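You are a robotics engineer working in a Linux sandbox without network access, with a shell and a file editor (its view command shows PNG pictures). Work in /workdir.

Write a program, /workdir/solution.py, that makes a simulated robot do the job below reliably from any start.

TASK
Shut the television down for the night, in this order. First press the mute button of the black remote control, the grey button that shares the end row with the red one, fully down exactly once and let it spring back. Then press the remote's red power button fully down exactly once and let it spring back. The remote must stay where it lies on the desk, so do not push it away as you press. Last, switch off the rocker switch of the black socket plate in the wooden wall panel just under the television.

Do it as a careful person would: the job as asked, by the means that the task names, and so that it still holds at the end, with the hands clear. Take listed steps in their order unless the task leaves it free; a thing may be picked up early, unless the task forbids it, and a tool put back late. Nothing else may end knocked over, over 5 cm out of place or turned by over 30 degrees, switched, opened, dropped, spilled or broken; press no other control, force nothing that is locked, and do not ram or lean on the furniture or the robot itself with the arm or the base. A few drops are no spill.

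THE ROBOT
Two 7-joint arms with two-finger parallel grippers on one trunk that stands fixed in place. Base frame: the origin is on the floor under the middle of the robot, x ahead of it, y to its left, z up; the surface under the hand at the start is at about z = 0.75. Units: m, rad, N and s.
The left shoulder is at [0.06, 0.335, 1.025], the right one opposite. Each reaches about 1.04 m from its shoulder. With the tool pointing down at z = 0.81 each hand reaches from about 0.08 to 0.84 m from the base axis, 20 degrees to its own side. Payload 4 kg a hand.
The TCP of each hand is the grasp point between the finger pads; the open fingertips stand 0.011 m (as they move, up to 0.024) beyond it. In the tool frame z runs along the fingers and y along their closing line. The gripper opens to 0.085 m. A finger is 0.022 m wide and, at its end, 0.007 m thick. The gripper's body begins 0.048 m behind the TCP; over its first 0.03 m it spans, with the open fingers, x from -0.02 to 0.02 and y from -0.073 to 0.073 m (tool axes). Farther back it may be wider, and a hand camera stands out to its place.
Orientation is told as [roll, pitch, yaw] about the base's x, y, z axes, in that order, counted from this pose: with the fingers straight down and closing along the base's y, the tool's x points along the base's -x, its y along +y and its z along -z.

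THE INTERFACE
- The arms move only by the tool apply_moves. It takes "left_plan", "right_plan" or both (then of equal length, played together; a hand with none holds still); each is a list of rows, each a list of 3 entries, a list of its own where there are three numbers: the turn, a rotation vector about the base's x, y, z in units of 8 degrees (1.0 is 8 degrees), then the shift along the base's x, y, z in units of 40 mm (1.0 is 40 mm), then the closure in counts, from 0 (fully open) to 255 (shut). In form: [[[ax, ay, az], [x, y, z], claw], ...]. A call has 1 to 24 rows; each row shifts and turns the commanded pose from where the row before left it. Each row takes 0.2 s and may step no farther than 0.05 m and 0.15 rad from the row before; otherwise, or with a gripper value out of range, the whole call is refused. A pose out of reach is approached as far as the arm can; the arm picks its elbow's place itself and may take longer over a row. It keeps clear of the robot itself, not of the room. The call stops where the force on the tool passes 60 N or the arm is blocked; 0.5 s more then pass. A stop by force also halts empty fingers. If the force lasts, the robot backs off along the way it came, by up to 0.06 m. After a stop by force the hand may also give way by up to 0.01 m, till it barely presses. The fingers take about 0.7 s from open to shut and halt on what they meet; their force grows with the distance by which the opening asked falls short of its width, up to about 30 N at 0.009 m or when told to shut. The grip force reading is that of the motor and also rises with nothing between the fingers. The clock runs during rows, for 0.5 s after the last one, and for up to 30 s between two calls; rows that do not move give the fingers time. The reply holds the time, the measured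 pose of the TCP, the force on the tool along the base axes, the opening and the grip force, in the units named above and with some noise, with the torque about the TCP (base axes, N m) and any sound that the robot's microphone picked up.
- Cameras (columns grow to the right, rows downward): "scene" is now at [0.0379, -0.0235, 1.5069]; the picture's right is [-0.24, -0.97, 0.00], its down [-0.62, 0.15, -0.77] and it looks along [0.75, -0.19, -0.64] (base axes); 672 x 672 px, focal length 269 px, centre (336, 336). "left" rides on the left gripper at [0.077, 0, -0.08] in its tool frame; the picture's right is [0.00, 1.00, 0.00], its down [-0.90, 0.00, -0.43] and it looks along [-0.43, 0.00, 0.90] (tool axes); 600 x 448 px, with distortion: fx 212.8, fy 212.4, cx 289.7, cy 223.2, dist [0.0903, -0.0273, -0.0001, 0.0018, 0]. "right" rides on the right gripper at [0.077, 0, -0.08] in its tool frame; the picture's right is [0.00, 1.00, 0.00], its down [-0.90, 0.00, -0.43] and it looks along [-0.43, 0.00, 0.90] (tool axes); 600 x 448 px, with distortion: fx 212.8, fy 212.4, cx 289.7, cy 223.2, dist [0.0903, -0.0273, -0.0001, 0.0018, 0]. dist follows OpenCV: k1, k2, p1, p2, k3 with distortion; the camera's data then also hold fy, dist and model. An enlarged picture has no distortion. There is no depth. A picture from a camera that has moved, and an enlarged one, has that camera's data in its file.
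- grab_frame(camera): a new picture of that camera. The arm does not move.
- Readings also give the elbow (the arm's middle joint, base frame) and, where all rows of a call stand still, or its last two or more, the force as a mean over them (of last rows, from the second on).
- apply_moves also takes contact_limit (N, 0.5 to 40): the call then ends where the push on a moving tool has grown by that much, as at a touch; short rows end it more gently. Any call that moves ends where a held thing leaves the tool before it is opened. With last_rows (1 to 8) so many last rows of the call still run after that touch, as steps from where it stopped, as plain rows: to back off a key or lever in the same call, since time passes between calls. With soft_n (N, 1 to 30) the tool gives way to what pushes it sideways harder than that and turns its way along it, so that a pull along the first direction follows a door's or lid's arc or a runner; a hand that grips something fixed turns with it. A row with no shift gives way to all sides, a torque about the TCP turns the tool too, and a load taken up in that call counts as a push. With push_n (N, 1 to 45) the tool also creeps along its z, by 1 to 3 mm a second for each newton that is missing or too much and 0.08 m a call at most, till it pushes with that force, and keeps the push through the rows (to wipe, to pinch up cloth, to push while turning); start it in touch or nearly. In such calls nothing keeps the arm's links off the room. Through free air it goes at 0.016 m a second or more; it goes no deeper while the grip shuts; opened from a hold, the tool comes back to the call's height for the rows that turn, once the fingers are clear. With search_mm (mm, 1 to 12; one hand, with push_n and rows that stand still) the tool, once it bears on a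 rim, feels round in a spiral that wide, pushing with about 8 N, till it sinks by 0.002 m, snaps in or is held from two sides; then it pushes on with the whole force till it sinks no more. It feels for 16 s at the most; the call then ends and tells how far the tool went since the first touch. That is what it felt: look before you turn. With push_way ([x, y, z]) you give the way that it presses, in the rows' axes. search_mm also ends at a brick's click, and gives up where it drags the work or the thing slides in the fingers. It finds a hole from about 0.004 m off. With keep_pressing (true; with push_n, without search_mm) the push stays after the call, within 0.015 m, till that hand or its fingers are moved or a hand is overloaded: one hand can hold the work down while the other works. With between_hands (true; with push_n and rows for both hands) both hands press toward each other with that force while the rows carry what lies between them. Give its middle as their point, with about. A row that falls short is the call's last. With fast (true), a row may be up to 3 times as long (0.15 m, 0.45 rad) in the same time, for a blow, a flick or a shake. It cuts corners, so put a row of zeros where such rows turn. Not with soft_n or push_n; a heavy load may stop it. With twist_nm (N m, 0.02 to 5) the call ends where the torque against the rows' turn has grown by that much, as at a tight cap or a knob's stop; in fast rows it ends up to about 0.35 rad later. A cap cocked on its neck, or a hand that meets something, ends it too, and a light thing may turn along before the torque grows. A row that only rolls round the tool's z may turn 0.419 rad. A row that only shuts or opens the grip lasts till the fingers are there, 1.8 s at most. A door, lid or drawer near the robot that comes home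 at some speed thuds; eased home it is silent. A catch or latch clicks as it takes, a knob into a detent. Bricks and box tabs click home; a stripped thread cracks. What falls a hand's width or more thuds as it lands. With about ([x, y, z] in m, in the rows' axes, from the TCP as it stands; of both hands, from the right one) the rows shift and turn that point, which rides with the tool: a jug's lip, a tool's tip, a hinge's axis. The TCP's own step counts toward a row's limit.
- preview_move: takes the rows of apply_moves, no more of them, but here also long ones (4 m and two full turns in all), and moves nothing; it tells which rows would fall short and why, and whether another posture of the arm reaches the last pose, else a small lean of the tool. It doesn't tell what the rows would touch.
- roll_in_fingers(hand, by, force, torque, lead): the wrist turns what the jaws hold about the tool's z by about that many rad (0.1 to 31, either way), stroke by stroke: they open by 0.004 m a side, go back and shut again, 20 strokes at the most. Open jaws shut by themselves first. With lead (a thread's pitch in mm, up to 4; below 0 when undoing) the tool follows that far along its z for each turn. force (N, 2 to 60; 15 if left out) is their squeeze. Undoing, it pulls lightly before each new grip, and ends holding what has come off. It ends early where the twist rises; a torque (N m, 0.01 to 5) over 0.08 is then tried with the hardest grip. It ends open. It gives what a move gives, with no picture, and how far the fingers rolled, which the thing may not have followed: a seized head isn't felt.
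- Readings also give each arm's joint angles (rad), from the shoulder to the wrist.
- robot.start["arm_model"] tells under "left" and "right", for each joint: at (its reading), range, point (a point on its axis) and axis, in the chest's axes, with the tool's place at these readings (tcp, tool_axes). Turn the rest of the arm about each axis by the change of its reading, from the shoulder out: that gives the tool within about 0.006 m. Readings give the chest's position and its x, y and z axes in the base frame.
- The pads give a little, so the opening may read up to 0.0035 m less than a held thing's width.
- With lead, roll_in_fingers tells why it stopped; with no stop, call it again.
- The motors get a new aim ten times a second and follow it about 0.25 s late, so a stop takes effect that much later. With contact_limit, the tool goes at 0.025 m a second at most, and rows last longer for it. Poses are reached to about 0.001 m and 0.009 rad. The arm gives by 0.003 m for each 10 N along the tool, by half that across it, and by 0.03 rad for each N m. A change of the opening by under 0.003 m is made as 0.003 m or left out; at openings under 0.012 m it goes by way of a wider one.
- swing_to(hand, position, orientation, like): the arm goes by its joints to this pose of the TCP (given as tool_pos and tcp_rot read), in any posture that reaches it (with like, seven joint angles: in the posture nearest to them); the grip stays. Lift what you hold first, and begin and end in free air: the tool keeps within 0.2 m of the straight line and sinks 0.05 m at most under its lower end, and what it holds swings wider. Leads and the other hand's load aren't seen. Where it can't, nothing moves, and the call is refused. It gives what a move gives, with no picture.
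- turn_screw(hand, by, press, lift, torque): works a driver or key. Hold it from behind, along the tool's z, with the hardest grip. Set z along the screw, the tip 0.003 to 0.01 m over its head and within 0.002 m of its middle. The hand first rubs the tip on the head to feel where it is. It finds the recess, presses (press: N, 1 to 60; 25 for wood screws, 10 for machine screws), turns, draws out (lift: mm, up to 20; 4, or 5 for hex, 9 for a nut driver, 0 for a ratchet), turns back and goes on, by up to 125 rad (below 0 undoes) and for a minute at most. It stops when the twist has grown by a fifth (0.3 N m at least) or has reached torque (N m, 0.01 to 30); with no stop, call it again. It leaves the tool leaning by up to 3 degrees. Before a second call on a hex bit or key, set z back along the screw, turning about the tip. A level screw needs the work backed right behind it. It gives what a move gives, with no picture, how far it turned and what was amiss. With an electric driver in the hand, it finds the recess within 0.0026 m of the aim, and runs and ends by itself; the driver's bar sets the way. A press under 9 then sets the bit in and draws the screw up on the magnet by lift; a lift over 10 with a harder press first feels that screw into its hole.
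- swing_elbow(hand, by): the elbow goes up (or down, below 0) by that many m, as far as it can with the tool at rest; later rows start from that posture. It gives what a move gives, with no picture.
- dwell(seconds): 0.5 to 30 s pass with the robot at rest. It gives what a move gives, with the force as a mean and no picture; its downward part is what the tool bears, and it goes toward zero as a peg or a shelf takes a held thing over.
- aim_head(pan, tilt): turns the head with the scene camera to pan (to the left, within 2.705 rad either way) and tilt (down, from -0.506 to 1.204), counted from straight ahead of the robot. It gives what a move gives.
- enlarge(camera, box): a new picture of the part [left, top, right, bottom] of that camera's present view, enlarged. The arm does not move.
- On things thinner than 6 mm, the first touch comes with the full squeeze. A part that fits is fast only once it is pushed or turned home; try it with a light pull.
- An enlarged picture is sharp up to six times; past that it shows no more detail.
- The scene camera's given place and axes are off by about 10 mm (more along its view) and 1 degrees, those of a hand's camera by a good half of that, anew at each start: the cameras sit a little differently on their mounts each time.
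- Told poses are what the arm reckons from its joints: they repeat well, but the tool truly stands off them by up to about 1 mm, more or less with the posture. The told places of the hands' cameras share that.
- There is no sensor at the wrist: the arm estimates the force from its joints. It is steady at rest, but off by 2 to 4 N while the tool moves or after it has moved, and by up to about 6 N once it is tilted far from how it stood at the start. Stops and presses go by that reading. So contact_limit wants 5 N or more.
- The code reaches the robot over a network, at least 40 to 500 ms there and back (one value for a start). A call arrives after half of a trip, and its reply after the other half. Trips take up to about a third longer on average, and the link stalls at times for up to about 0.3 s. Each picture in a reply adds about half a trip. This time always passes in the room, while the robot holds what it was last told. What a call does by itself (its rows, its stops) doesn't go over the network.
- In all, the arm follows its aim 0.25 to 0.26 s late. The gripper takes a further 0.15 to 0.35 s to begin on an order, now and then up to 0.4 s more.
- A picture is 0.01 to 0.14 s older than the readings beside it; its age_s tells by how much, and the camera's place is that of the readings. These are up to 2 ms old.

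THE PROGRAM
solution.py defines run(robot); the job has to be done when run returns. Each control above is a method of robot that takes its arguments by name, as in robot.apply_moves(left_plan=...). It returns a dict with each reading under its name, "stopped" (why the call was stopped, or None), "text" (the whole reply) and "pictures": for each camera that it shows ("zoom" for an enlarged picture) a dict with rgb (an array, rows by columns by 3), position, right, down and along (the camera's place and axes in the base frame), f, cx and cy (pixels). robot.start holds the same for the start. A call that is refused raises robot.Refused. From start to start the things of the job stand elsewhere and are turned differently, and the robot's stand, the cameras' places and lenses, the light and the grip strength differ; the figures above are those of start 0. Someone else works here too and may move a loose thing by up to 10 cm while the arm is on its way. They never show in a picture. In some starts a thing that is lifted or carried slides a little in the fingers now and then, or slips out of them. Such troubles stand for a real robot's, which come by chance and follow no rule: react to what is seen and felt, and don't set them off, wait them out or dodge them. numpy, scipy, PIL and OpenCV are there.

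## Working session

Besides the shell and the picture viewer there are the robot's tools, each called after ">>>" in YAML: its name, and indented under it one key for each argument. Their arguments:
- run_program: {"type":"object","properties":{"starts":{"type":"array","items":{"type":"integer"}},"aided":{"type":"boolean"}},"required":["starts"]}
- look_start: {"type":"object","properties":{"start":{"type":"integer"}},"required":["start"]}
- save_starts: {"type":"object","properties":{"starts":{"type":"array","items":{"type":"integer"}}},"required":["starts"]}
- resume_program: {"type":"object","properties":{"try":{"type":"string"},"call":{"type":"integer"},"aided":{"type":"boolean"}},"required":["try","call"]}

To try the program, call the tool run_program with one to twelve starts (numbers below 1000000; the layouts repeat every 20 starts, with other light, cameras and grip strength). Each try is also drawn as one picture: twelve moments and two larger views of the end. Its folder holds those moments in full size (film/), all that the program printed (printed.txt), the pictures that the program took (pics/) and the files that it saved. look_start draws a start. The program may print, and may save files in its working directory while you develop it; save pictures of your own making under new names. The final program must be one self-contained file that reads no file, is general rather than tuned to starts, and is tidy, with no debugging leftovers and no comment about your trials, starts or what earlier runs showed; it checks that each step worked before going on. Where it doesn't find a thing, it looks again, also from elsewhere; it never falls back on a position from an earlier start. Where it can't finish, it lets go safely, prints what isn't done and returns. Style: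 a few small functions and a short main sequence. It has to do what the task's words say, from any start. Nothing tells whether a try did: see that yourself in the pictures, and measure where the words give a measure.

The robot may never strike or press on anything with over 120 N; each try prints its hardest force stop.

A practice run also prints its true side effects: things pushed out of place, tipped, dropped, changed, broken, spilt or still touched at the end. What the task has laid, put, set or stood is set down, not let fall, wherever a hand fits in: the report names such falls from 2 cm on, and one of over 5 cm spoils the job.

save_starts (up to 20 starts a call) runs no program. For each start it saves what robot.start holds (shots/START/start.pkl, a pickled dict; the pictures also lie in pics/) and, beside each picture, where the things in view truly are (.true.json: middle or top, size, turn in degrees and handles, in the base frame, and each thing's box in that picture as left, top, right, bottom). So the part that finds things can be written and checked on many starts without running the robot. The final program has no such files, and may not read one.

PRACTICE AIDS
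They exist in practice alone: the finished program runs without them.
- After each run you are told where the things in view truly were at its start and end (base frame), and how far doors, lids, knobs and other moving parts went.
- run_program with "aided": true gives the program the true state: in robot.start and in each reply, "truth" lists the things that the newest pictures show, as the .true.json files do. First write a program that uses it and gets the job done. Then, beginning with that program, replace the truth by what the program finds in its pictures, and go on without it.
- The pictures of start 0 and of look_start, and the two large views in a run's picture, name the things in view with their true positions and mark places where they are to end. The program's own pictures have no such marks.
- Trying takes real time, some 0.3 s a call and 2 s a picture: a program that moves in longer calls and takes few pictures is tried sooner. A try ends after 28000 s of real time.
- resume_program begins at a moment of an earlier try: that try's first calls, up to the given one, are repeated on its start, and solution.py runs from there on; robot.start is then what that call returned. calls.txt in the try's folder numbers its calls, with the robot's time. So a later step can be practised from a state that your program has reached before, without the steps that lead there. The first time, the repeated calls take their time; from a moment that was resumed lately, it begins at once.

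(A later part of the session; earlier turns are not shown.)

```bash
cd /workdir && cat -n solution.py
```

```text
     1	"""Shut the television down: mute button, power button, then the socket's rocker switch.
     2	
     3	The head camera finds the remote and the socket plate roughly. A hand then looks at
     4	its target from several turned poses, which gives the target's place together with the
     5	error of the hand camera's mounting, and presses with one edge of the shut fingertips.
     6	"""
     7	from collections import namedtuple
     8	from itertools import product
     9	
    10	import cv2
    11	import numpy as np
    12	from scipy.ndimage import map_coordinates, maximum_filter
    13	from scipy.optimize import least_squares
    14	from scipy.spatial.transform import Rotation
    15	
    16	MM = 0.001
    17	X, Y, Z = np.eye(3)
    18	
    19	# The robot. EDGE, the fingertips' edge that presses, and WRIST are in the tool frame;
    20	# the others are those of the left arm. PARK is higher than the things on the desk.
    21	FINGERS_DOWN = np.diag([-1.0, 1.0, -1.0])
    22	EDGE = np.array([-0.011, 0.0, 0.024])
    23	WRIST = np.array([0.0, 0.0, -0.31])
    24	SHOULDER = np.array([0.06, 0.335, 1.025])
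    25	PARK = np.array([0.30, 0.52, 1.06])
    26	PARK_ANGLES = np.radians([125, 0, 0])
    27	WRIST_REACH = (0.32, 0.70)
    28	SHUT = 255
    29	NO_ERROR = np.zeros(6)
    30	MOUNT_SPREAD = np.array([6 * MM] * 3 + [0.01] * 3)
    31	
    32	# The things. BUTTONS are the button tops, from the middle of the remote's end row.
    33	DESK_Z = 0.75
    34	BUTTON_Z = DESK_Z + 21 * MM
    35	POWER, MUTE = 0, 1
    36	BUTTONS = MM * np.array(
    37	    [(-12.5, 0, 0), (12.5, 0, 0), (0, -59, 0)]
    38	    + [(x, y, 0) for y in (-17, -31, -45) for x in (-12.5, 0, 12.5)]
    39	    + [(x, y, 0) for y in (-80, -97) for x in (-12.5, 12.5)])
    40	MARK = np.zeros((1, 3))
    41	MARK_TRAVEL = MM * np.array([3, 0, 1])
    42	PLATE_SIZE = np.array([0.187, 0.093])
    43	
    44	# place is (x, y, z, yaw); mount is the hand camera's error, as a shift and a turn.
    45	Fix = namedtuple("Fix", "place mount")
    46	
    47	
    48	class Trouble(Exception):
    49	    """A step did not work, but may be tried again."""
    50	
    51	
    52	# ---------------------------------------------------------------- moving
    53	
    54	def tool_axes(angles):
    55	    """The tool's orientation for a heading, a lean and a twist about the fingers."""
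    56	    return Rotation.from_euler("ZYZ", angles).as_matrix() @ FINGERS_DOWN
    57	
    58	
    59	def backed_off(point, angles, distance):
    60	    return point - distance * tool_axes(angles)[:, 2]
    61	
    62	
    63	def turn_between(old, new):
    64	    return Rotation.from_matrix(new @ old.T).as_rotvec()
    65	
    66	
    67	class Hand:
    68	    """One arm, steered by the pressing edge of its shut fingers."""
    69	
    70	    def __init__(self, robot, side):
    71	        self.robot, self.side = robot, side
    72	        self.sign = 1 if side == "left" else -1
    73	        self.shoulder = SHOULDER * [1, self.sign, 1]
    74	        self.home = PARK * [1, self.sign, 1]
    75	        self.reply = robot.start
    76	        self.clicks = 0
    77	        # Headings count on through a full turn, so that none leads past the wrist's stop.
    78	        wound = self.read("joint angles")[6] < 0
    79	        self.angles = np.array([2 * np.pi * self.sign * wound, 0.0, 0.0])
    80	
    81	    def read(self, name):
    82	        return np.array(self.reply[f"{self.side}_{name}"])
    83	
    84	    def axes(self):
    85	        return Rotation.from_euler("xyz", self.read("tcp_rot")).as_matrix() @ FINGERS_DOWN
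    86	
    87	    def edge(self):
    88	        return self.read("tool_pos") + self.axes() @ EDGE
    89	
    90	    def stretch(self, point, angles):
    91	        """How far the wrist is from the shoulder with the edge at this point."""
    92	        return np.linalg.norm(point + tool_axes(angles) @ (WRIST - EDGE) - self.shoulder)
    93	
    94	    def play(self, steps):
    95	        """Run (turn, shift) steps and count the clicks that are heard."""
    96	        rows = [[(turn / np.radians(8)).tolist(), (shift / 0.04).tolist(), SHUT]
    97	                for turn, shift in steps]
    98	        for i in range(0, len(rows), 24):
    99	            self.reply = self.robot.apply_moves(**{f"{self.side}_plan": rows[i:i + 24]})
   100	            self.clicks += str(self.reply.get("heard")).count("click")
   101	            if self.reply["stopped"]:
   102	                raise Trouble(f"the {self.side} hand was stopped: {self.reply['stopped']}")
   103	
   104	    def shift(self, by, rest=0):
   105	        """Shift without turning, then stand still for rest rows."""
   106	        count = 1 + int(np.linalg.norm(by) / 0.035)
   107	        still = np.zeros(3)
   108	        self.play([(still, by / count)] * count + [(still, still)] * rest)
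   109	
   110	    def move(self, point, angles):
   111	        """Take the edge to a point in a straight line, turning the hand on the way."""
   112	        start, tcp, axes = self.edge(), self.read("tool_pos"), self.axes()
   113	        slack = turn_between(tool_axes(self.angles), axes)
   114	        sweep = np.abs(angles - self.angles).sum() + np.linalg.norm(slack)
   115	        count = 1 + int(max(np.linalg.norm(point - start) / 0.035, sweep / 0.12))
   116	        parts = np.linspace(0, 1, count + 1)
   117	        path = self.angles + np.outer(parts, angles - self.angles)
   118	        steps = []
   119	        for part, between in zip(parts[1:], path[1:]):
   120	            next_axes = Rotation.from_rotvec((1 - part) * slack).as_matrix() @ tool_axes(between)
   121	            next_tcp = start + part * (point - start) - next_axes @ EDGE
   122	            steps.append((turn_between(axes, next_axes), next_tcp - tcp))
   123	            tcp, axes = next_tcp, next_axes
   124	        try:
   125	            self.play(steps)
   126	        finally:
   127	            self.angles = min(path[::-1], key=self.off_by)
   128	        if np.linalg.norm(self.edge() - point) > 0.01 or self.off_by(angles) > 0.05:
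   129	            print("   FAIL", self.edge().round(3), np.degrees(self.angles).round(), np.degrees(angles).round(), self.reply["text"][:1500])  # DEBUG
   130	            raise Trouble(f"the {self.side} hand did not reach {point.round(3)}")
   131	
   132	    def off_by(self, angles):
   133	        return np.linalg.norm(turn_between(tool_axes(angles), self.axes()))
   134	
   135	    def settle(self, point):
   136	        """Take out the small error that a move leaves."""
   137	        for _ in range(3):
   138	            self.shift(point - self.edge(), rest=2)
   139	            if np.linalg.norm(point - self.edge()) < 0.6 * MM:
   140	                break
   141	
   142	    def park(self):
   143	        """Back out along the fingers until above the things, then go to the side."""
   144	        rise, back = PARK[2] - self.edge()[2], -self.axes()[:, 2]
   145	        if rise > 0.06:
   146	            self.shift(back * (rise - 0.04) / back[2])
   147	        if np.linalg.norm(self.edge() - self.home) > 0.02:
   148	            self.move(self.home, PARK_ANGLES * self.sign)
   149	
   150	    def look(self, point=None, radius=None):
   151	        """A picture of the hand's camera, enlarged about a point if one is given."""
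   152	        picture = grab(self.robot, self.side)
   153	        if point is not None:
   154	            picture = zoom(self.robot, self.side, picture, point, radius)
   155	        return dict(picture, tool=(self.read("tool_pos"), self.axes()))
   156	
   157	
   158	# ---------------------------------------------------------------- seeing
   159	
   160	def camera_pose(picture, mount):
   161	    axes = np.array([picture["right"], picture["down"], picture["along"]])
   162	    return picture["position"] + mount[:3] @ axes, Rotation.from_rotvec(mount[3:]).as_matrix() @ axes
   163	
   164	
   165	def project(picture, points, mount=NO_ERROR):
   166	    """The pixels of base-frame points."""
   167	    eye, axes = camera_pose(picture, mount)
   168	    local = (points - eye) @ axes.T
   169	    flat = local[..., :2] / np.maximum(local[..., 2:], 0.01)
   170	    if "dist" in picture:
   171	        r2 = np.minimum((flat ** 2).sum(-1, keepdims=True), 3.0)
   172	        flat = flat * (1 + picture["dist"][0] * r2 + picture["dist"][1] * r2 ** 2)
   173	    return flat * picture["f"] + [picture["cx"], picture["cy"]]
   174	
   175	
   176	def pixel_size(picture, point):
   177	    return np.linalg.norm(point - picture["position"]) / picture["f"]
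   178	
   179	
   180	def shows(picture, points, mount=NO_ERROR):
   181	    """Which points lie inside the picture and not behind the hand's own fingers."""
   182	    pixels = project(picture, points, mount)
   183	    inside = ((pixels > 0) & (pixels < picture["rgb"].shape[1::-1])).all(-1)
   184	    if "tool" not in picture:
   185	        return inside
   186	    (tcp, axes), (eye, _) = picture["tool"], camera_pose(picture, mount)
   187	    origin, rays = (eye - tcp) @ axes, (points - eye) @ axes
   188	    at_tips = origin + rays * (EDGE[2] - origin[2]) / rays[..., 2:]
   189	    x, y = at_tips[..., 0], at_tips[..., 1]
   190	    return inside & ((x > 0.015) | ((np.abs(y) > 0.019) & (x > -0.022)))
   191	
   192	
   193	def grab(robot, camera):
   194	    return robot.grab_frame(camera=camera)["pictures"][camera]
   195	
   196	
   197	def zoom(robot, camera, picture, point, radius):
   198	    """An enlarged picture of what lies within radius of a point."""
   199	    size = np.array(picture["rgb"].shape[1::-1])
   200	    half = np.clip(radius / pixel_size(picture, point) * size / size[1], size / 12, size / 2)
   201	    middle = np.clip(project(picture, point), half, size - half)
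   202	    box = np.concatenate([middle - half, middle + half]).astype(int).tolist()
   203	    return robot.enlarge(camera=camera, box=box)["pictures"]["zoom"]
   204	
   205	
   206	class FlatView:
   207	    """A picture redrawn to scale on a square of the plane that two axes span."""
   208	
   209	    def __init__(self, picture, middle, axes, radius, cell, mount=NO_ERROR):
   210	        self.axes, self.cell = np.array(axes), cell
   211	        self.corner = middle - radius * self.axes.sum(0)
   212	        count = int(2 * radius / cell) + 1
   213	        points = self.point(np.moveaxis(np.indices((count, count)), 0, -1))
   214	        self.seen = shows(picture, points, mount)
   215	        self.rgb = cv2.remap(picture["rgb"].astype(np.float32),
   216	                             project(picture, points, mount).astype(np.float32), None,
   217	                             cv2.INTER_LINEAR, borderMode=cv2.BORDER_REPLICATE)
   218	
   219	    def point(self, cells):
   220	        return self.corner + self.cell * np.asarray(cells) @ self.axes
   221	
   222	    def sample(self, image, points):
   223	        cells = (points - self.corner) @ self.axes.T / self.cell
   224	        return map_coordinates(image, np.moveaxis(cells, -1, 0), order=1)
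   225	
   226	    def blur(self, image, sigma):
   227	        return cv2.GaussianBlur(image, (0, 0), sigma / self.cell)
   228	
   229	    def window(self, width):
   230	        return (int(width / self.cell) | 1,) * 2
   231	
   232	    def button_spots(self):
   233	        """High on bright things no larger than a button, in glare as in shadow."""
   234	        level = np.log(self.blur(self.rgb[..., 0], 0.5 * MM) + 30)
   235	        disc = cv2.getStructuringElement(cv2.MORPH_ELLIPSE, self.window(11 * MM))
   236	        small = cv2.morphologyEx(level, cv2.MORPH_TOPHAT, disc)
   237	        return self.blur(small, 1.8 * MM) - self.blur(small, 5 * MM)
   238	
   239	    def red_spots(self, sigma, least, count):
   240	        """The points that are reddest against all that lies around them, best first."""
   241	        red, green, _ = np.moveaxis(self.blur(self.rgb, sigma), -1, 0)
   242	        tint = np.log((red + 15) / (green + 15))
   243	        ring = np.ones(self.window(6 * sigma), np.uint8)
   244	        ring[1:-1, 1:-1] = 0
   245	        score = (tint - cv2.dilate(tint, ring)) * self.seen
   246	        cells = np.argwhere((tint == maximum_filter(tint, self.window(4 * sigma))) & (score > least))
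   247	        return self.point(cells[np.argsort(-score[tuple(cells.T)])[:count]])
   248	
   249	    def patches(self, mask):
   250	        """Middle, size and fill of each patch of a mask, largest first."""
   251	        mask = cv2.morphologyEx(mask.astype(np.uint8), cv2.MORPH_OPEN, np.ones(self.window(0.02)))
   252	        stats = cv2.connectedComponentsWithStats(mask)[2][1:]
   253	        return [(self.point([top + (rows - 1) / 2, left + (columns - 1) / 2]),
   254	                 self.cell * np.array([rows, columns]), area / (rows * columns))
   255	                for left, top, columns, rows, area in stats[np.argsort(-stats[:, 4])]]
   256	
   257	
   258	def placed(shape, place):
   259	    return place[:3] + Rotation.from_rotvec(place[3] * Z).apply(shape)
   260	
   261	
   262	def match_remote(picture, around, mount=NO_ERROR):
   263	    """The remote's place, by turning and scaling its buttons about each red spot; or None."""
   264	    view = FlatView(picture, around, (X, Y), 0.16, 0.7 * MM, mount)
   265	    spots = view.button_spots()
   266	    face = MM * np.mgrid[-16:17:2, -104:5:2, 0:1].reshape(3, -1).T
   267	    pattern = np.exp(-((face[:, None] - BUTTONS) ** 2).sum(-1) / (2 * (2.8 * MM) ** 2)).sum(1)
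   268	    pattern -= pattern.mean()
   269	    yaws = np.radians(np.arange(360))
   270	    turns = Rotation.from_rotvec(np.outer(yaws, Z)).as_matrix()
   271	    eye, _ = camera_pose(picture, mount)
   272	    best, place = 0.5, None
   273	    for red, scale in product(view.red_spots(3 * MM, 0.15, 5), (0.96, 1.0, 1.04)):
   274	        points = red + scale * (face - BUTTONS[POWER]) @ turns.transpose(0, 2, 1)
   275	        weight, level = view.sample(view.seen * 1.0, points), view.sample(spots, points)
   276	        energy = (weight * level ** 2).sum(1) * (weight * pattern ** 2).sum(1)
   277	        score = (weight * level * pattern).sum(1) / np.sqrt(energy + 1e-6) * (weight.mean(1) > 0.25)
   278	        i = score.argmax()
   279	        if score[i] > best:
   280	            power = eye + (red - eye) / scale
   281	            best, place = score[i], np.append(power - turns[i] @ BUTTONS[POWER], yaws[i])
   282	    if best < 0.7: print("   match", round(best, 2))  # DEBUG
   283	    return place
   284	
   285	
   286	def button_pixels(picture, fix):
   287	    """For each button that should show whole, where it does: a pixel, or None."""
   288	    points = placed(BUTTONS, fix.place)
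   289	    view = FlatView(picture, points.mean(0), (X, Y), 0.07, 0.3 * MM, fix.mount)
   290	    spots = view.button_spots()
   291	    near = MM * np.mgrid[-3.5:3.6:0.1, -3.5:3.6:0.1, 0:1].reshape(3, -1).T
   292	    rims = points[:, None] + 4 * MM * np.array([X, -X, Y, -Y])
   293	    pixels = {}
   294	    for i in np.flatnonzero(shows(picture, rims, fix.mount).all(1)):
   295	        levels = view.sample(spots, points[i] + near)
   296	        offset = near[levels.argmax()]
   297	        found = levels.max() > 0.015 and np.abs(offset).max() < 3.2 * MM
   298	        pixels[i] = project(picture, points[i] + offset, fix.mount) if found else None
   299	    return pixels
   300	
   301	
   302	def sight_remote(hand, fix):
   303	    """Look at the remote: the picture and the pixels of its buttons."""
   304	    middle = placed(BUTTONS, fix.place).mean(0)
   305	    picture = hand.look(middle, 0.1)
   306	    place = match_remote(picture, middle, fix.mount)
   307	    pixels = {} if place is None else button_pixels(picture, Fix(place, fix.mount))
   308	    pixels = {i: pixel for i, pixel in pixels.items() if pixel is not None}
   309	    if len(pixels) < 4:
   310	        raise Trouble("the remote does not show where it was seen")
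   311	    return picture, pixels
   312	
   313	
   314	def sight_mark(hand, fix):
   315	    """Look at the socket plate: the picture and the pixel of the rocker's red mark."""
   316	    for radius in (0.07, 0.16):
   317	        picture = hand.look(fix.place[:3], radius)
   318	        view = FlatView(picture, fix.place[:3], (Y, Z), radius, radius / 300, fix.mount)
   319	        for mark in view.red_spots(2.5 * MM, 0.08, 1):
   320	            return picture, {0: project(picture, mark, fix.mount)}
   321	    raise Trouble("the rocker's red mark does not show")
   322	
   323	
   324	# ---------------------------------------------------------------- finding
   325	
   326	def spot_remote(robot, camera):
   327	    """Enlarge the likeliest red spots on the desk until one is the remote's."""
   328	    picture = grab(robot, camera)
   329	    view = FlatView(picture, np.array([0.55, 0, BUTTON_Z]), (X, Y), 0.55, 2 * MM)
   330	    for red in view.red_spots(4 * MM, 0.06, 3):
   331	        place = match_remote(zoom(robot, camera, picture, red, 0.14), red)
   332	        if place is not None:
   333	            ray = place[:3] - picture["position"]
   334	            return place + np.append(ray * (BUTTON_Z - place[2]) / ray[2], 0.0)
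   335	    return None
   336	
   337	
   338	def find_remote(robot, hands):
   339	    """Search with the head, then with each hand from above the desk."""
   340	    for pan in (0.0, 0.4, -0.4):
   341	        robot.aim_head(pan=pan, tilt=0.8)
   342	        place = spot_remote(robot, "scene")
   343	        if place is not None:
   344	            return place
   345	    for x, hand in product((0.6, 0.4), hands):
   346	        hand.move(np.array([x, 0.2 * hand.sign, PARK[2]]), np.radians([180 * hand.sign, 10, 0]))
   347	        place = spot_remote(robot, hand.side)
   348	        hand.park()
   349	        if place is not None:
   350	            return place
   351	    raise Trouble("the remote was not found")
   352	
   353	
   354	def plate_shaped(patches):
   355	    return [(middle, size) for middle, size, fill in patches
   356	            if fill > 0.7 and 0.1 < size[0] < 0.3 and 1.4 < size[0] / size[1] < 2.7]
   357	
   358	
   359	def range_plate(picture, point):
   360	    """The plate's middle from a close picture, in which its size tells how far it is."""
   361	    view = FlatView(picture, point, (Y, Z), 0.16, MM)
   362	    red = view.blur(view.rgb[..., 0], MM)
   363	    line = point + np.outer(np.linspace(-0.08, 0.08, 50), Y)
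   364	    plate, wall = (np.median(view.sample(red, line + rise * Z)) for rise in (0.0, 0.08))
   365	    for middle, size in plate_shaped(view.patches(red < 0.6 * plate + 0.4 * wall)):
   366	        return picture["position"] + (middle - picture["position"]) * min(PLATE_SIZE / size)
   367	    return None
   368	
   369	
   370	def spot_plate(robot):
   371	    """The middle of the black plate just under the screen, which may be lit or dark."""
   372	    picture = grab(robot, "scene")
   373	    view = FlatView(picture, picture["position"] + X - 0.45 * Z, (Y, Z), 0.9, 4 * MM)
   374	    red, _, blue = np.moveaxis(view.blur(view.rgb, 6 * MM), -1, 0)
   375	    patches = view.patches(((blue > 1.3 * red + 5) | (red < 0.4 * np.median(red))) & view.seen)
   376	    for (screen, size, _), (point, _) in product(patches[:1], plate_shaped(patches)):
   377	        if abs(point[1] - screen[1]) < size[0] / 2 and 0 < screen[2] - point[2] < size[1]:
   378	            return range_plate(zoom(robot, "scene", picture, point, 0.17), point)
   379	    return None
   380	
   381	
   382	def find_plate(robot):
   383	    for pan, tilt in ((0.0, 0.55), (-0.35, 0.5), (0.35, 0.5)):
   384	        robot.aim_head(pan=pan, tilt=tilt)
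   385	        middle = spot_plate(robot)
   386	        if middle is not None:
   387	            return np.append(middle, 0.0)
   388	    raise Trouble("the socket plate was not found")
   389	
   390	
   391	# ---------------------------------------------------------------- measuring
   392	
   393	def fit(shape, guess, sightings):
   394	    """The place and camera error that suit all sightings, and the worst view's misfit."""
   395	    def misses(values):
   396	        points = placed(shape, values[:4])
   397	        return [(project(picture, points[list(pixels)], values[4:]) - list(pixels.values())).ravel()
   398	                * pixel_size(picture, values[:3]) for picture, pixels in sightings]
   399	
   400	    def residuals(values):
   401	        return np.concatenate([np.concatenate(misses(values)) / (0.3 * MM),
   402	                               (values[:4] - guess) / [0.03, 0.03, 0.03, 0.3],
   403	                               values[4:] / MOUNT_SPREAD])
   404	
   405	    values = least_squares(residuals, np.append(guess, NO_ERROR), x_scale=0.01).x
   406	    return Fix(values[:4], values[4:]), max(np.sqrt(np.mean(m ** 2)) for m in misses(values))
   407	
   408	
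   409	def survey(hand, shape, guess, sight, views):
   410	    """Sight a thing from each (distance, angles) view and fit its place."""
   411	    fix, sightings = Fix(guess, NO_ERROR), []
   412	    for distance, angles in views:
   413	        hand.move(backed_off(fix.place[:3], angles, distance), angles)
   414	        sightings.append(sight(hand, fix))
   415	        fix, misfit = fit(shape, guess, sightings)
   416	        if len(sightings) == len(views) or misfit > MM: print("   view", len(sightings), [len(p) for _, p in sightings], (fix.place * 1000).round(1), round(misfit * 1000, 2))  # DEBUG
   417	        if misfit > 2 * MM:
   418	            raise Trouble("the views disagree: the thing may have been moved")
   419	    return fix
   420	
   421	
   422	def remote_views(hand, point, angles):
   423	    """Four views from above the tall things, each turned another way, and a close one."""
   424	    def high(heading, lean, twist):
   425	        turned = angles + np.radians([heading * hand.sign, lean, twist * hand.sign])
   426	        return 0.23 / np.cos(turned[1]), turned
   427	
   428	    def strain(lean):
   429	        distance, turned = high(0, lean, 0)
   430	        return abs(hand.stretch(backed_off(point, turned, distance), turned) - np.mean(WRIST_REACH))
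   431	
   432	    lean = min(-18, 18, key=strain)
   433	    return [high(0, lean, 0), high(0, lean, 100), high(35, 0, 50), high(0, 0, 0), (0.11, angles)]
   434	
   435	
   436	def remote_stance(hands, point):
   437	    """The hand and the angles to press with: leaning, with the camera on the upper side."""
   438	    hands = sorted(hands, key=lambda hand: np.linalg.norm(point - hand.shoulder))
   439	    for lean, hand, swing in product((22, 28, 34, 40), hands, (180, 135, 90)):
   440	        ahead = point - hand.shoulder
   441	        angles = np.radians([swing * hand.sign, lean, 0]) + [np.arctan2(ahead[1], ahead[0]), 0, 0]
   442	        spans = [hand.stretch(backed_off(point, turned, distance), turned)
   443	                 for distance, turned in [(0.0, angles)] + remote_views(hand, point, angles)]
   444	        if WRIST_REACH[0] < min(spans) and max(spans) < WRIST_REACH[1]:
   445	            return hand, angles
   446	    raise Trouble("the remote is out of reach")
   447	
   448	
   449	def switch_stance(hands, point):
   450	    """The hand and the angles to press with: slanting down at the wall, camera below."""
   451	    hand = min(hands, key=lambda hand: np.linalg.norm(point - hand.shoulder))
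   452	    for lean in (50, 55, 60):
   453	        angles = np.radians([0, -lean, 0])
   454	        if hand.stretch(point, angles) < WRIST_REACH[1]:
   455	            break
   456	    return hand, angles
   457	
   458	
   459	def switch_views(hand, angles):
   460	    """A far, steeper view, three from the side or twisted, and one on the way in."""
   461	    aside, steeper, twist = np.diag(np.radians([30 * hand.sign, 16, 90 * hand.sign]))
   462	    return [(0.28, angles + steeper), (0.18, angles + aside + twist), (0.15, angles + twist),
   463	            (0.12, angles + aside), (0.07, angles)]
   464	
   465	
   466	# ---------------------------------------------------------------- pressing
   467	
   468	def push(hand, way, depth):
   469	    """Push depth far in one stroke, then on to a firm stop; let go and tell if there was one.
   470	
   471	    Going down and up in single strokes keeps a button from chattering half way.
   472	    """
   473	    start, free = hand.edge(), hand.read("ft_force")
   474	    firm, asked = False, 0.0
   475	    for step in [depth] + [2 * MM] * 5:
   476	        asked += step
   477	        hand.shift(way * step, rest=3)
   478	        held_back = asked - (hand.edge() - start) @ way
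   479	        firm = held_back > 2.5 * MM and (free - hand.read("ft_force")) @ way > 5
   480	        print("   push", round(asked * 1000, 1), round((free - hand.read("ft_force")) @ way), hand.clicks, (hand.edge() * 1000).round(1))  # DEBUG
   481	        if firm:
   482	            break
   483	    hand.shift(-way * (asked + 0.01))
   484	    return firm
   485	
   486	
   487	def confirm_remote(hand, fix):
   488	    """Make sure that the buttons in view still are where the fix has them."""
   489	    picture = hand.look()
   490	    expected = project(picture, placed(BUTTONS, fix.place), fix.mount)
   491	    limit = 2.5 * MM / pixel_size(picture, fix.place[:3])
   492	    agree = [pixel is not None and np.linalg.norm(pixel - expected[i]) < limit
   493	             for i, pixel in button_pixels(picture, fix).items()]
   494	    print("   confirm", sum(agree), len(agree), max([0] + [round(np.linalg.norm(p - expected[i]) / limit * 2.5, 1) for i, p in button_pixels(picture, fix).items() if p is not None]))  # DEBUG
   495	    if sum(agree) < 0.6 * len(agree):
   496	        raise Trouble("the remote has been moved")
   497	
   498	
   499	def hover(hand, fix, angles, button):
   500	    """Bring the edge just over a button, a little short of its middle."""
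   501	    top = placed(BUTTONS[button], fix.place) + MM * Rotation.from_rotvec(angles[0] * Z).apply(X)
   502	    hand.move(backed_off(top, angles, 0.07), angles)
   503	    confirm_remote(hand, fix)
   504	    hand.move(top + 12 * MM * Z, angles)
   505	    hand.settle(top + 6 * MM * Z)
   506	    confirm_remote(hand, fix)
   507	
   508	
   509	def work_remote(robot, hands, buttons):
   510	    """Press the listed buttons in turn; one that has clicked is struck off the list."""
   511	    guess = find_remote(robot, hands)
   512	    hand, angles = remote_stance(hands, guess[:3])
   513	    print("   guess", guess.round(3), hand.side, np.degrees(angles).round())  # DEBUG
   514	    fix = survey(hand, BUTTONS, guess, sight_remote, remote_views(hand, guess[:3], angles))
   515	    while buttons:
   516	        name, button = buttons[0]
   517	        hand.clicks = 0
   518	        try:
   519	            hover(hand, fix, angles, button)
   520	            firm = push(hand, -Z, 13 * MM)
   521	        finally:
   522	            if hand.clicks:
   523	                del buttons[0]
   524	        if not hand.clicks:
   525	            raise Trouble(f"the {name} button did not click")
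   526	        print(f"{name} button pressed" if firm else f"{name} button clicked, but met no stop")
   527	
   528	
   529	def work_switch(robot, hands):
   530	    """Press in the rocker's raised, red-marked half and see that it stays in."""
   531	    guess = find_plate(robot)
   532	    hand, angles = switch_stance(hands, guess[:3])
   533	    print("   plate", guess.round(3), hand.side, np.degrees(angles).round())  # DEBUG
   534	    views = switch_views(hand, angles)
   535	    fix = survey(hand, MARK, guess, sight_mark, views)
   536	    mark = fix.place[:3]
   537	    hand.clicks = 0
   538	    hand.move(mark - 15 * MM * X - 2 * MM * Z, angles)
   539	    hand.settle(mark - 7 * MM * X - 2 * MM * Z)
   540	    push(hand, X, 13 * MM)
   541	    hand.move(backed_off(mark, angles, views[-1][0]), angles)
   542	    picture, pixels = sight_mark(hand, fix)
   543	    raised, sunk = np.linalg.norm(project(picture, np.array([mark, mark + MARK_TRAVEL]), fix.mount)
   544	                                  - pixels[0], axis=1)
   545	    print("   after", np.round(np.array([raised, sunk]) * pixel_size(picture, mark) * 1000, 2))  # DEBUG
   546	    if not hand.clicks or raised < sunk:
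   547	        raise Trouble("the rocker has not gone over")
   548	    print("socket switched off")
   549	
   550	
   551	def attempt(robot, hands, step, times):
   552	    """Try a step up to so many times, with the hands parked before and after."""
   553	    for left in reversed(range(times)):
   554	        try:
   555	            return step()
   556	        except (Trouble, robot.Refused) as trouble:
   557	            if not left:
   558	                raise
   559	            print(f"trying again: {trouble}")
   560	        finally:
   561	            for hand in hands:
   562	                hand.park()
   563	
   564	
   565	def run(robot):
   566	    hands = [Hand(robot, "left"), Hand(robot, "right")]
   567	    buttons = [("mute", MUTE), ("power", POWER)]
   568	    try:
   569	        for hand in hands:
   570	            hand.park()
   571	        attempt(robot, hands, lambda: work_remote(robot, hands, buttons), 4)
   572	        attempt(robot, hands, lambda: work_switch(robot, hands), 2)
   573	    except (Trouble, robot.Refused) as trouble:
   574	        undone = [f"the {name} button" for name, _ in buttons] + ["the socket switch"]
   575	        print(f"not done: {', '.join(undone)} ({trouble})")
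```

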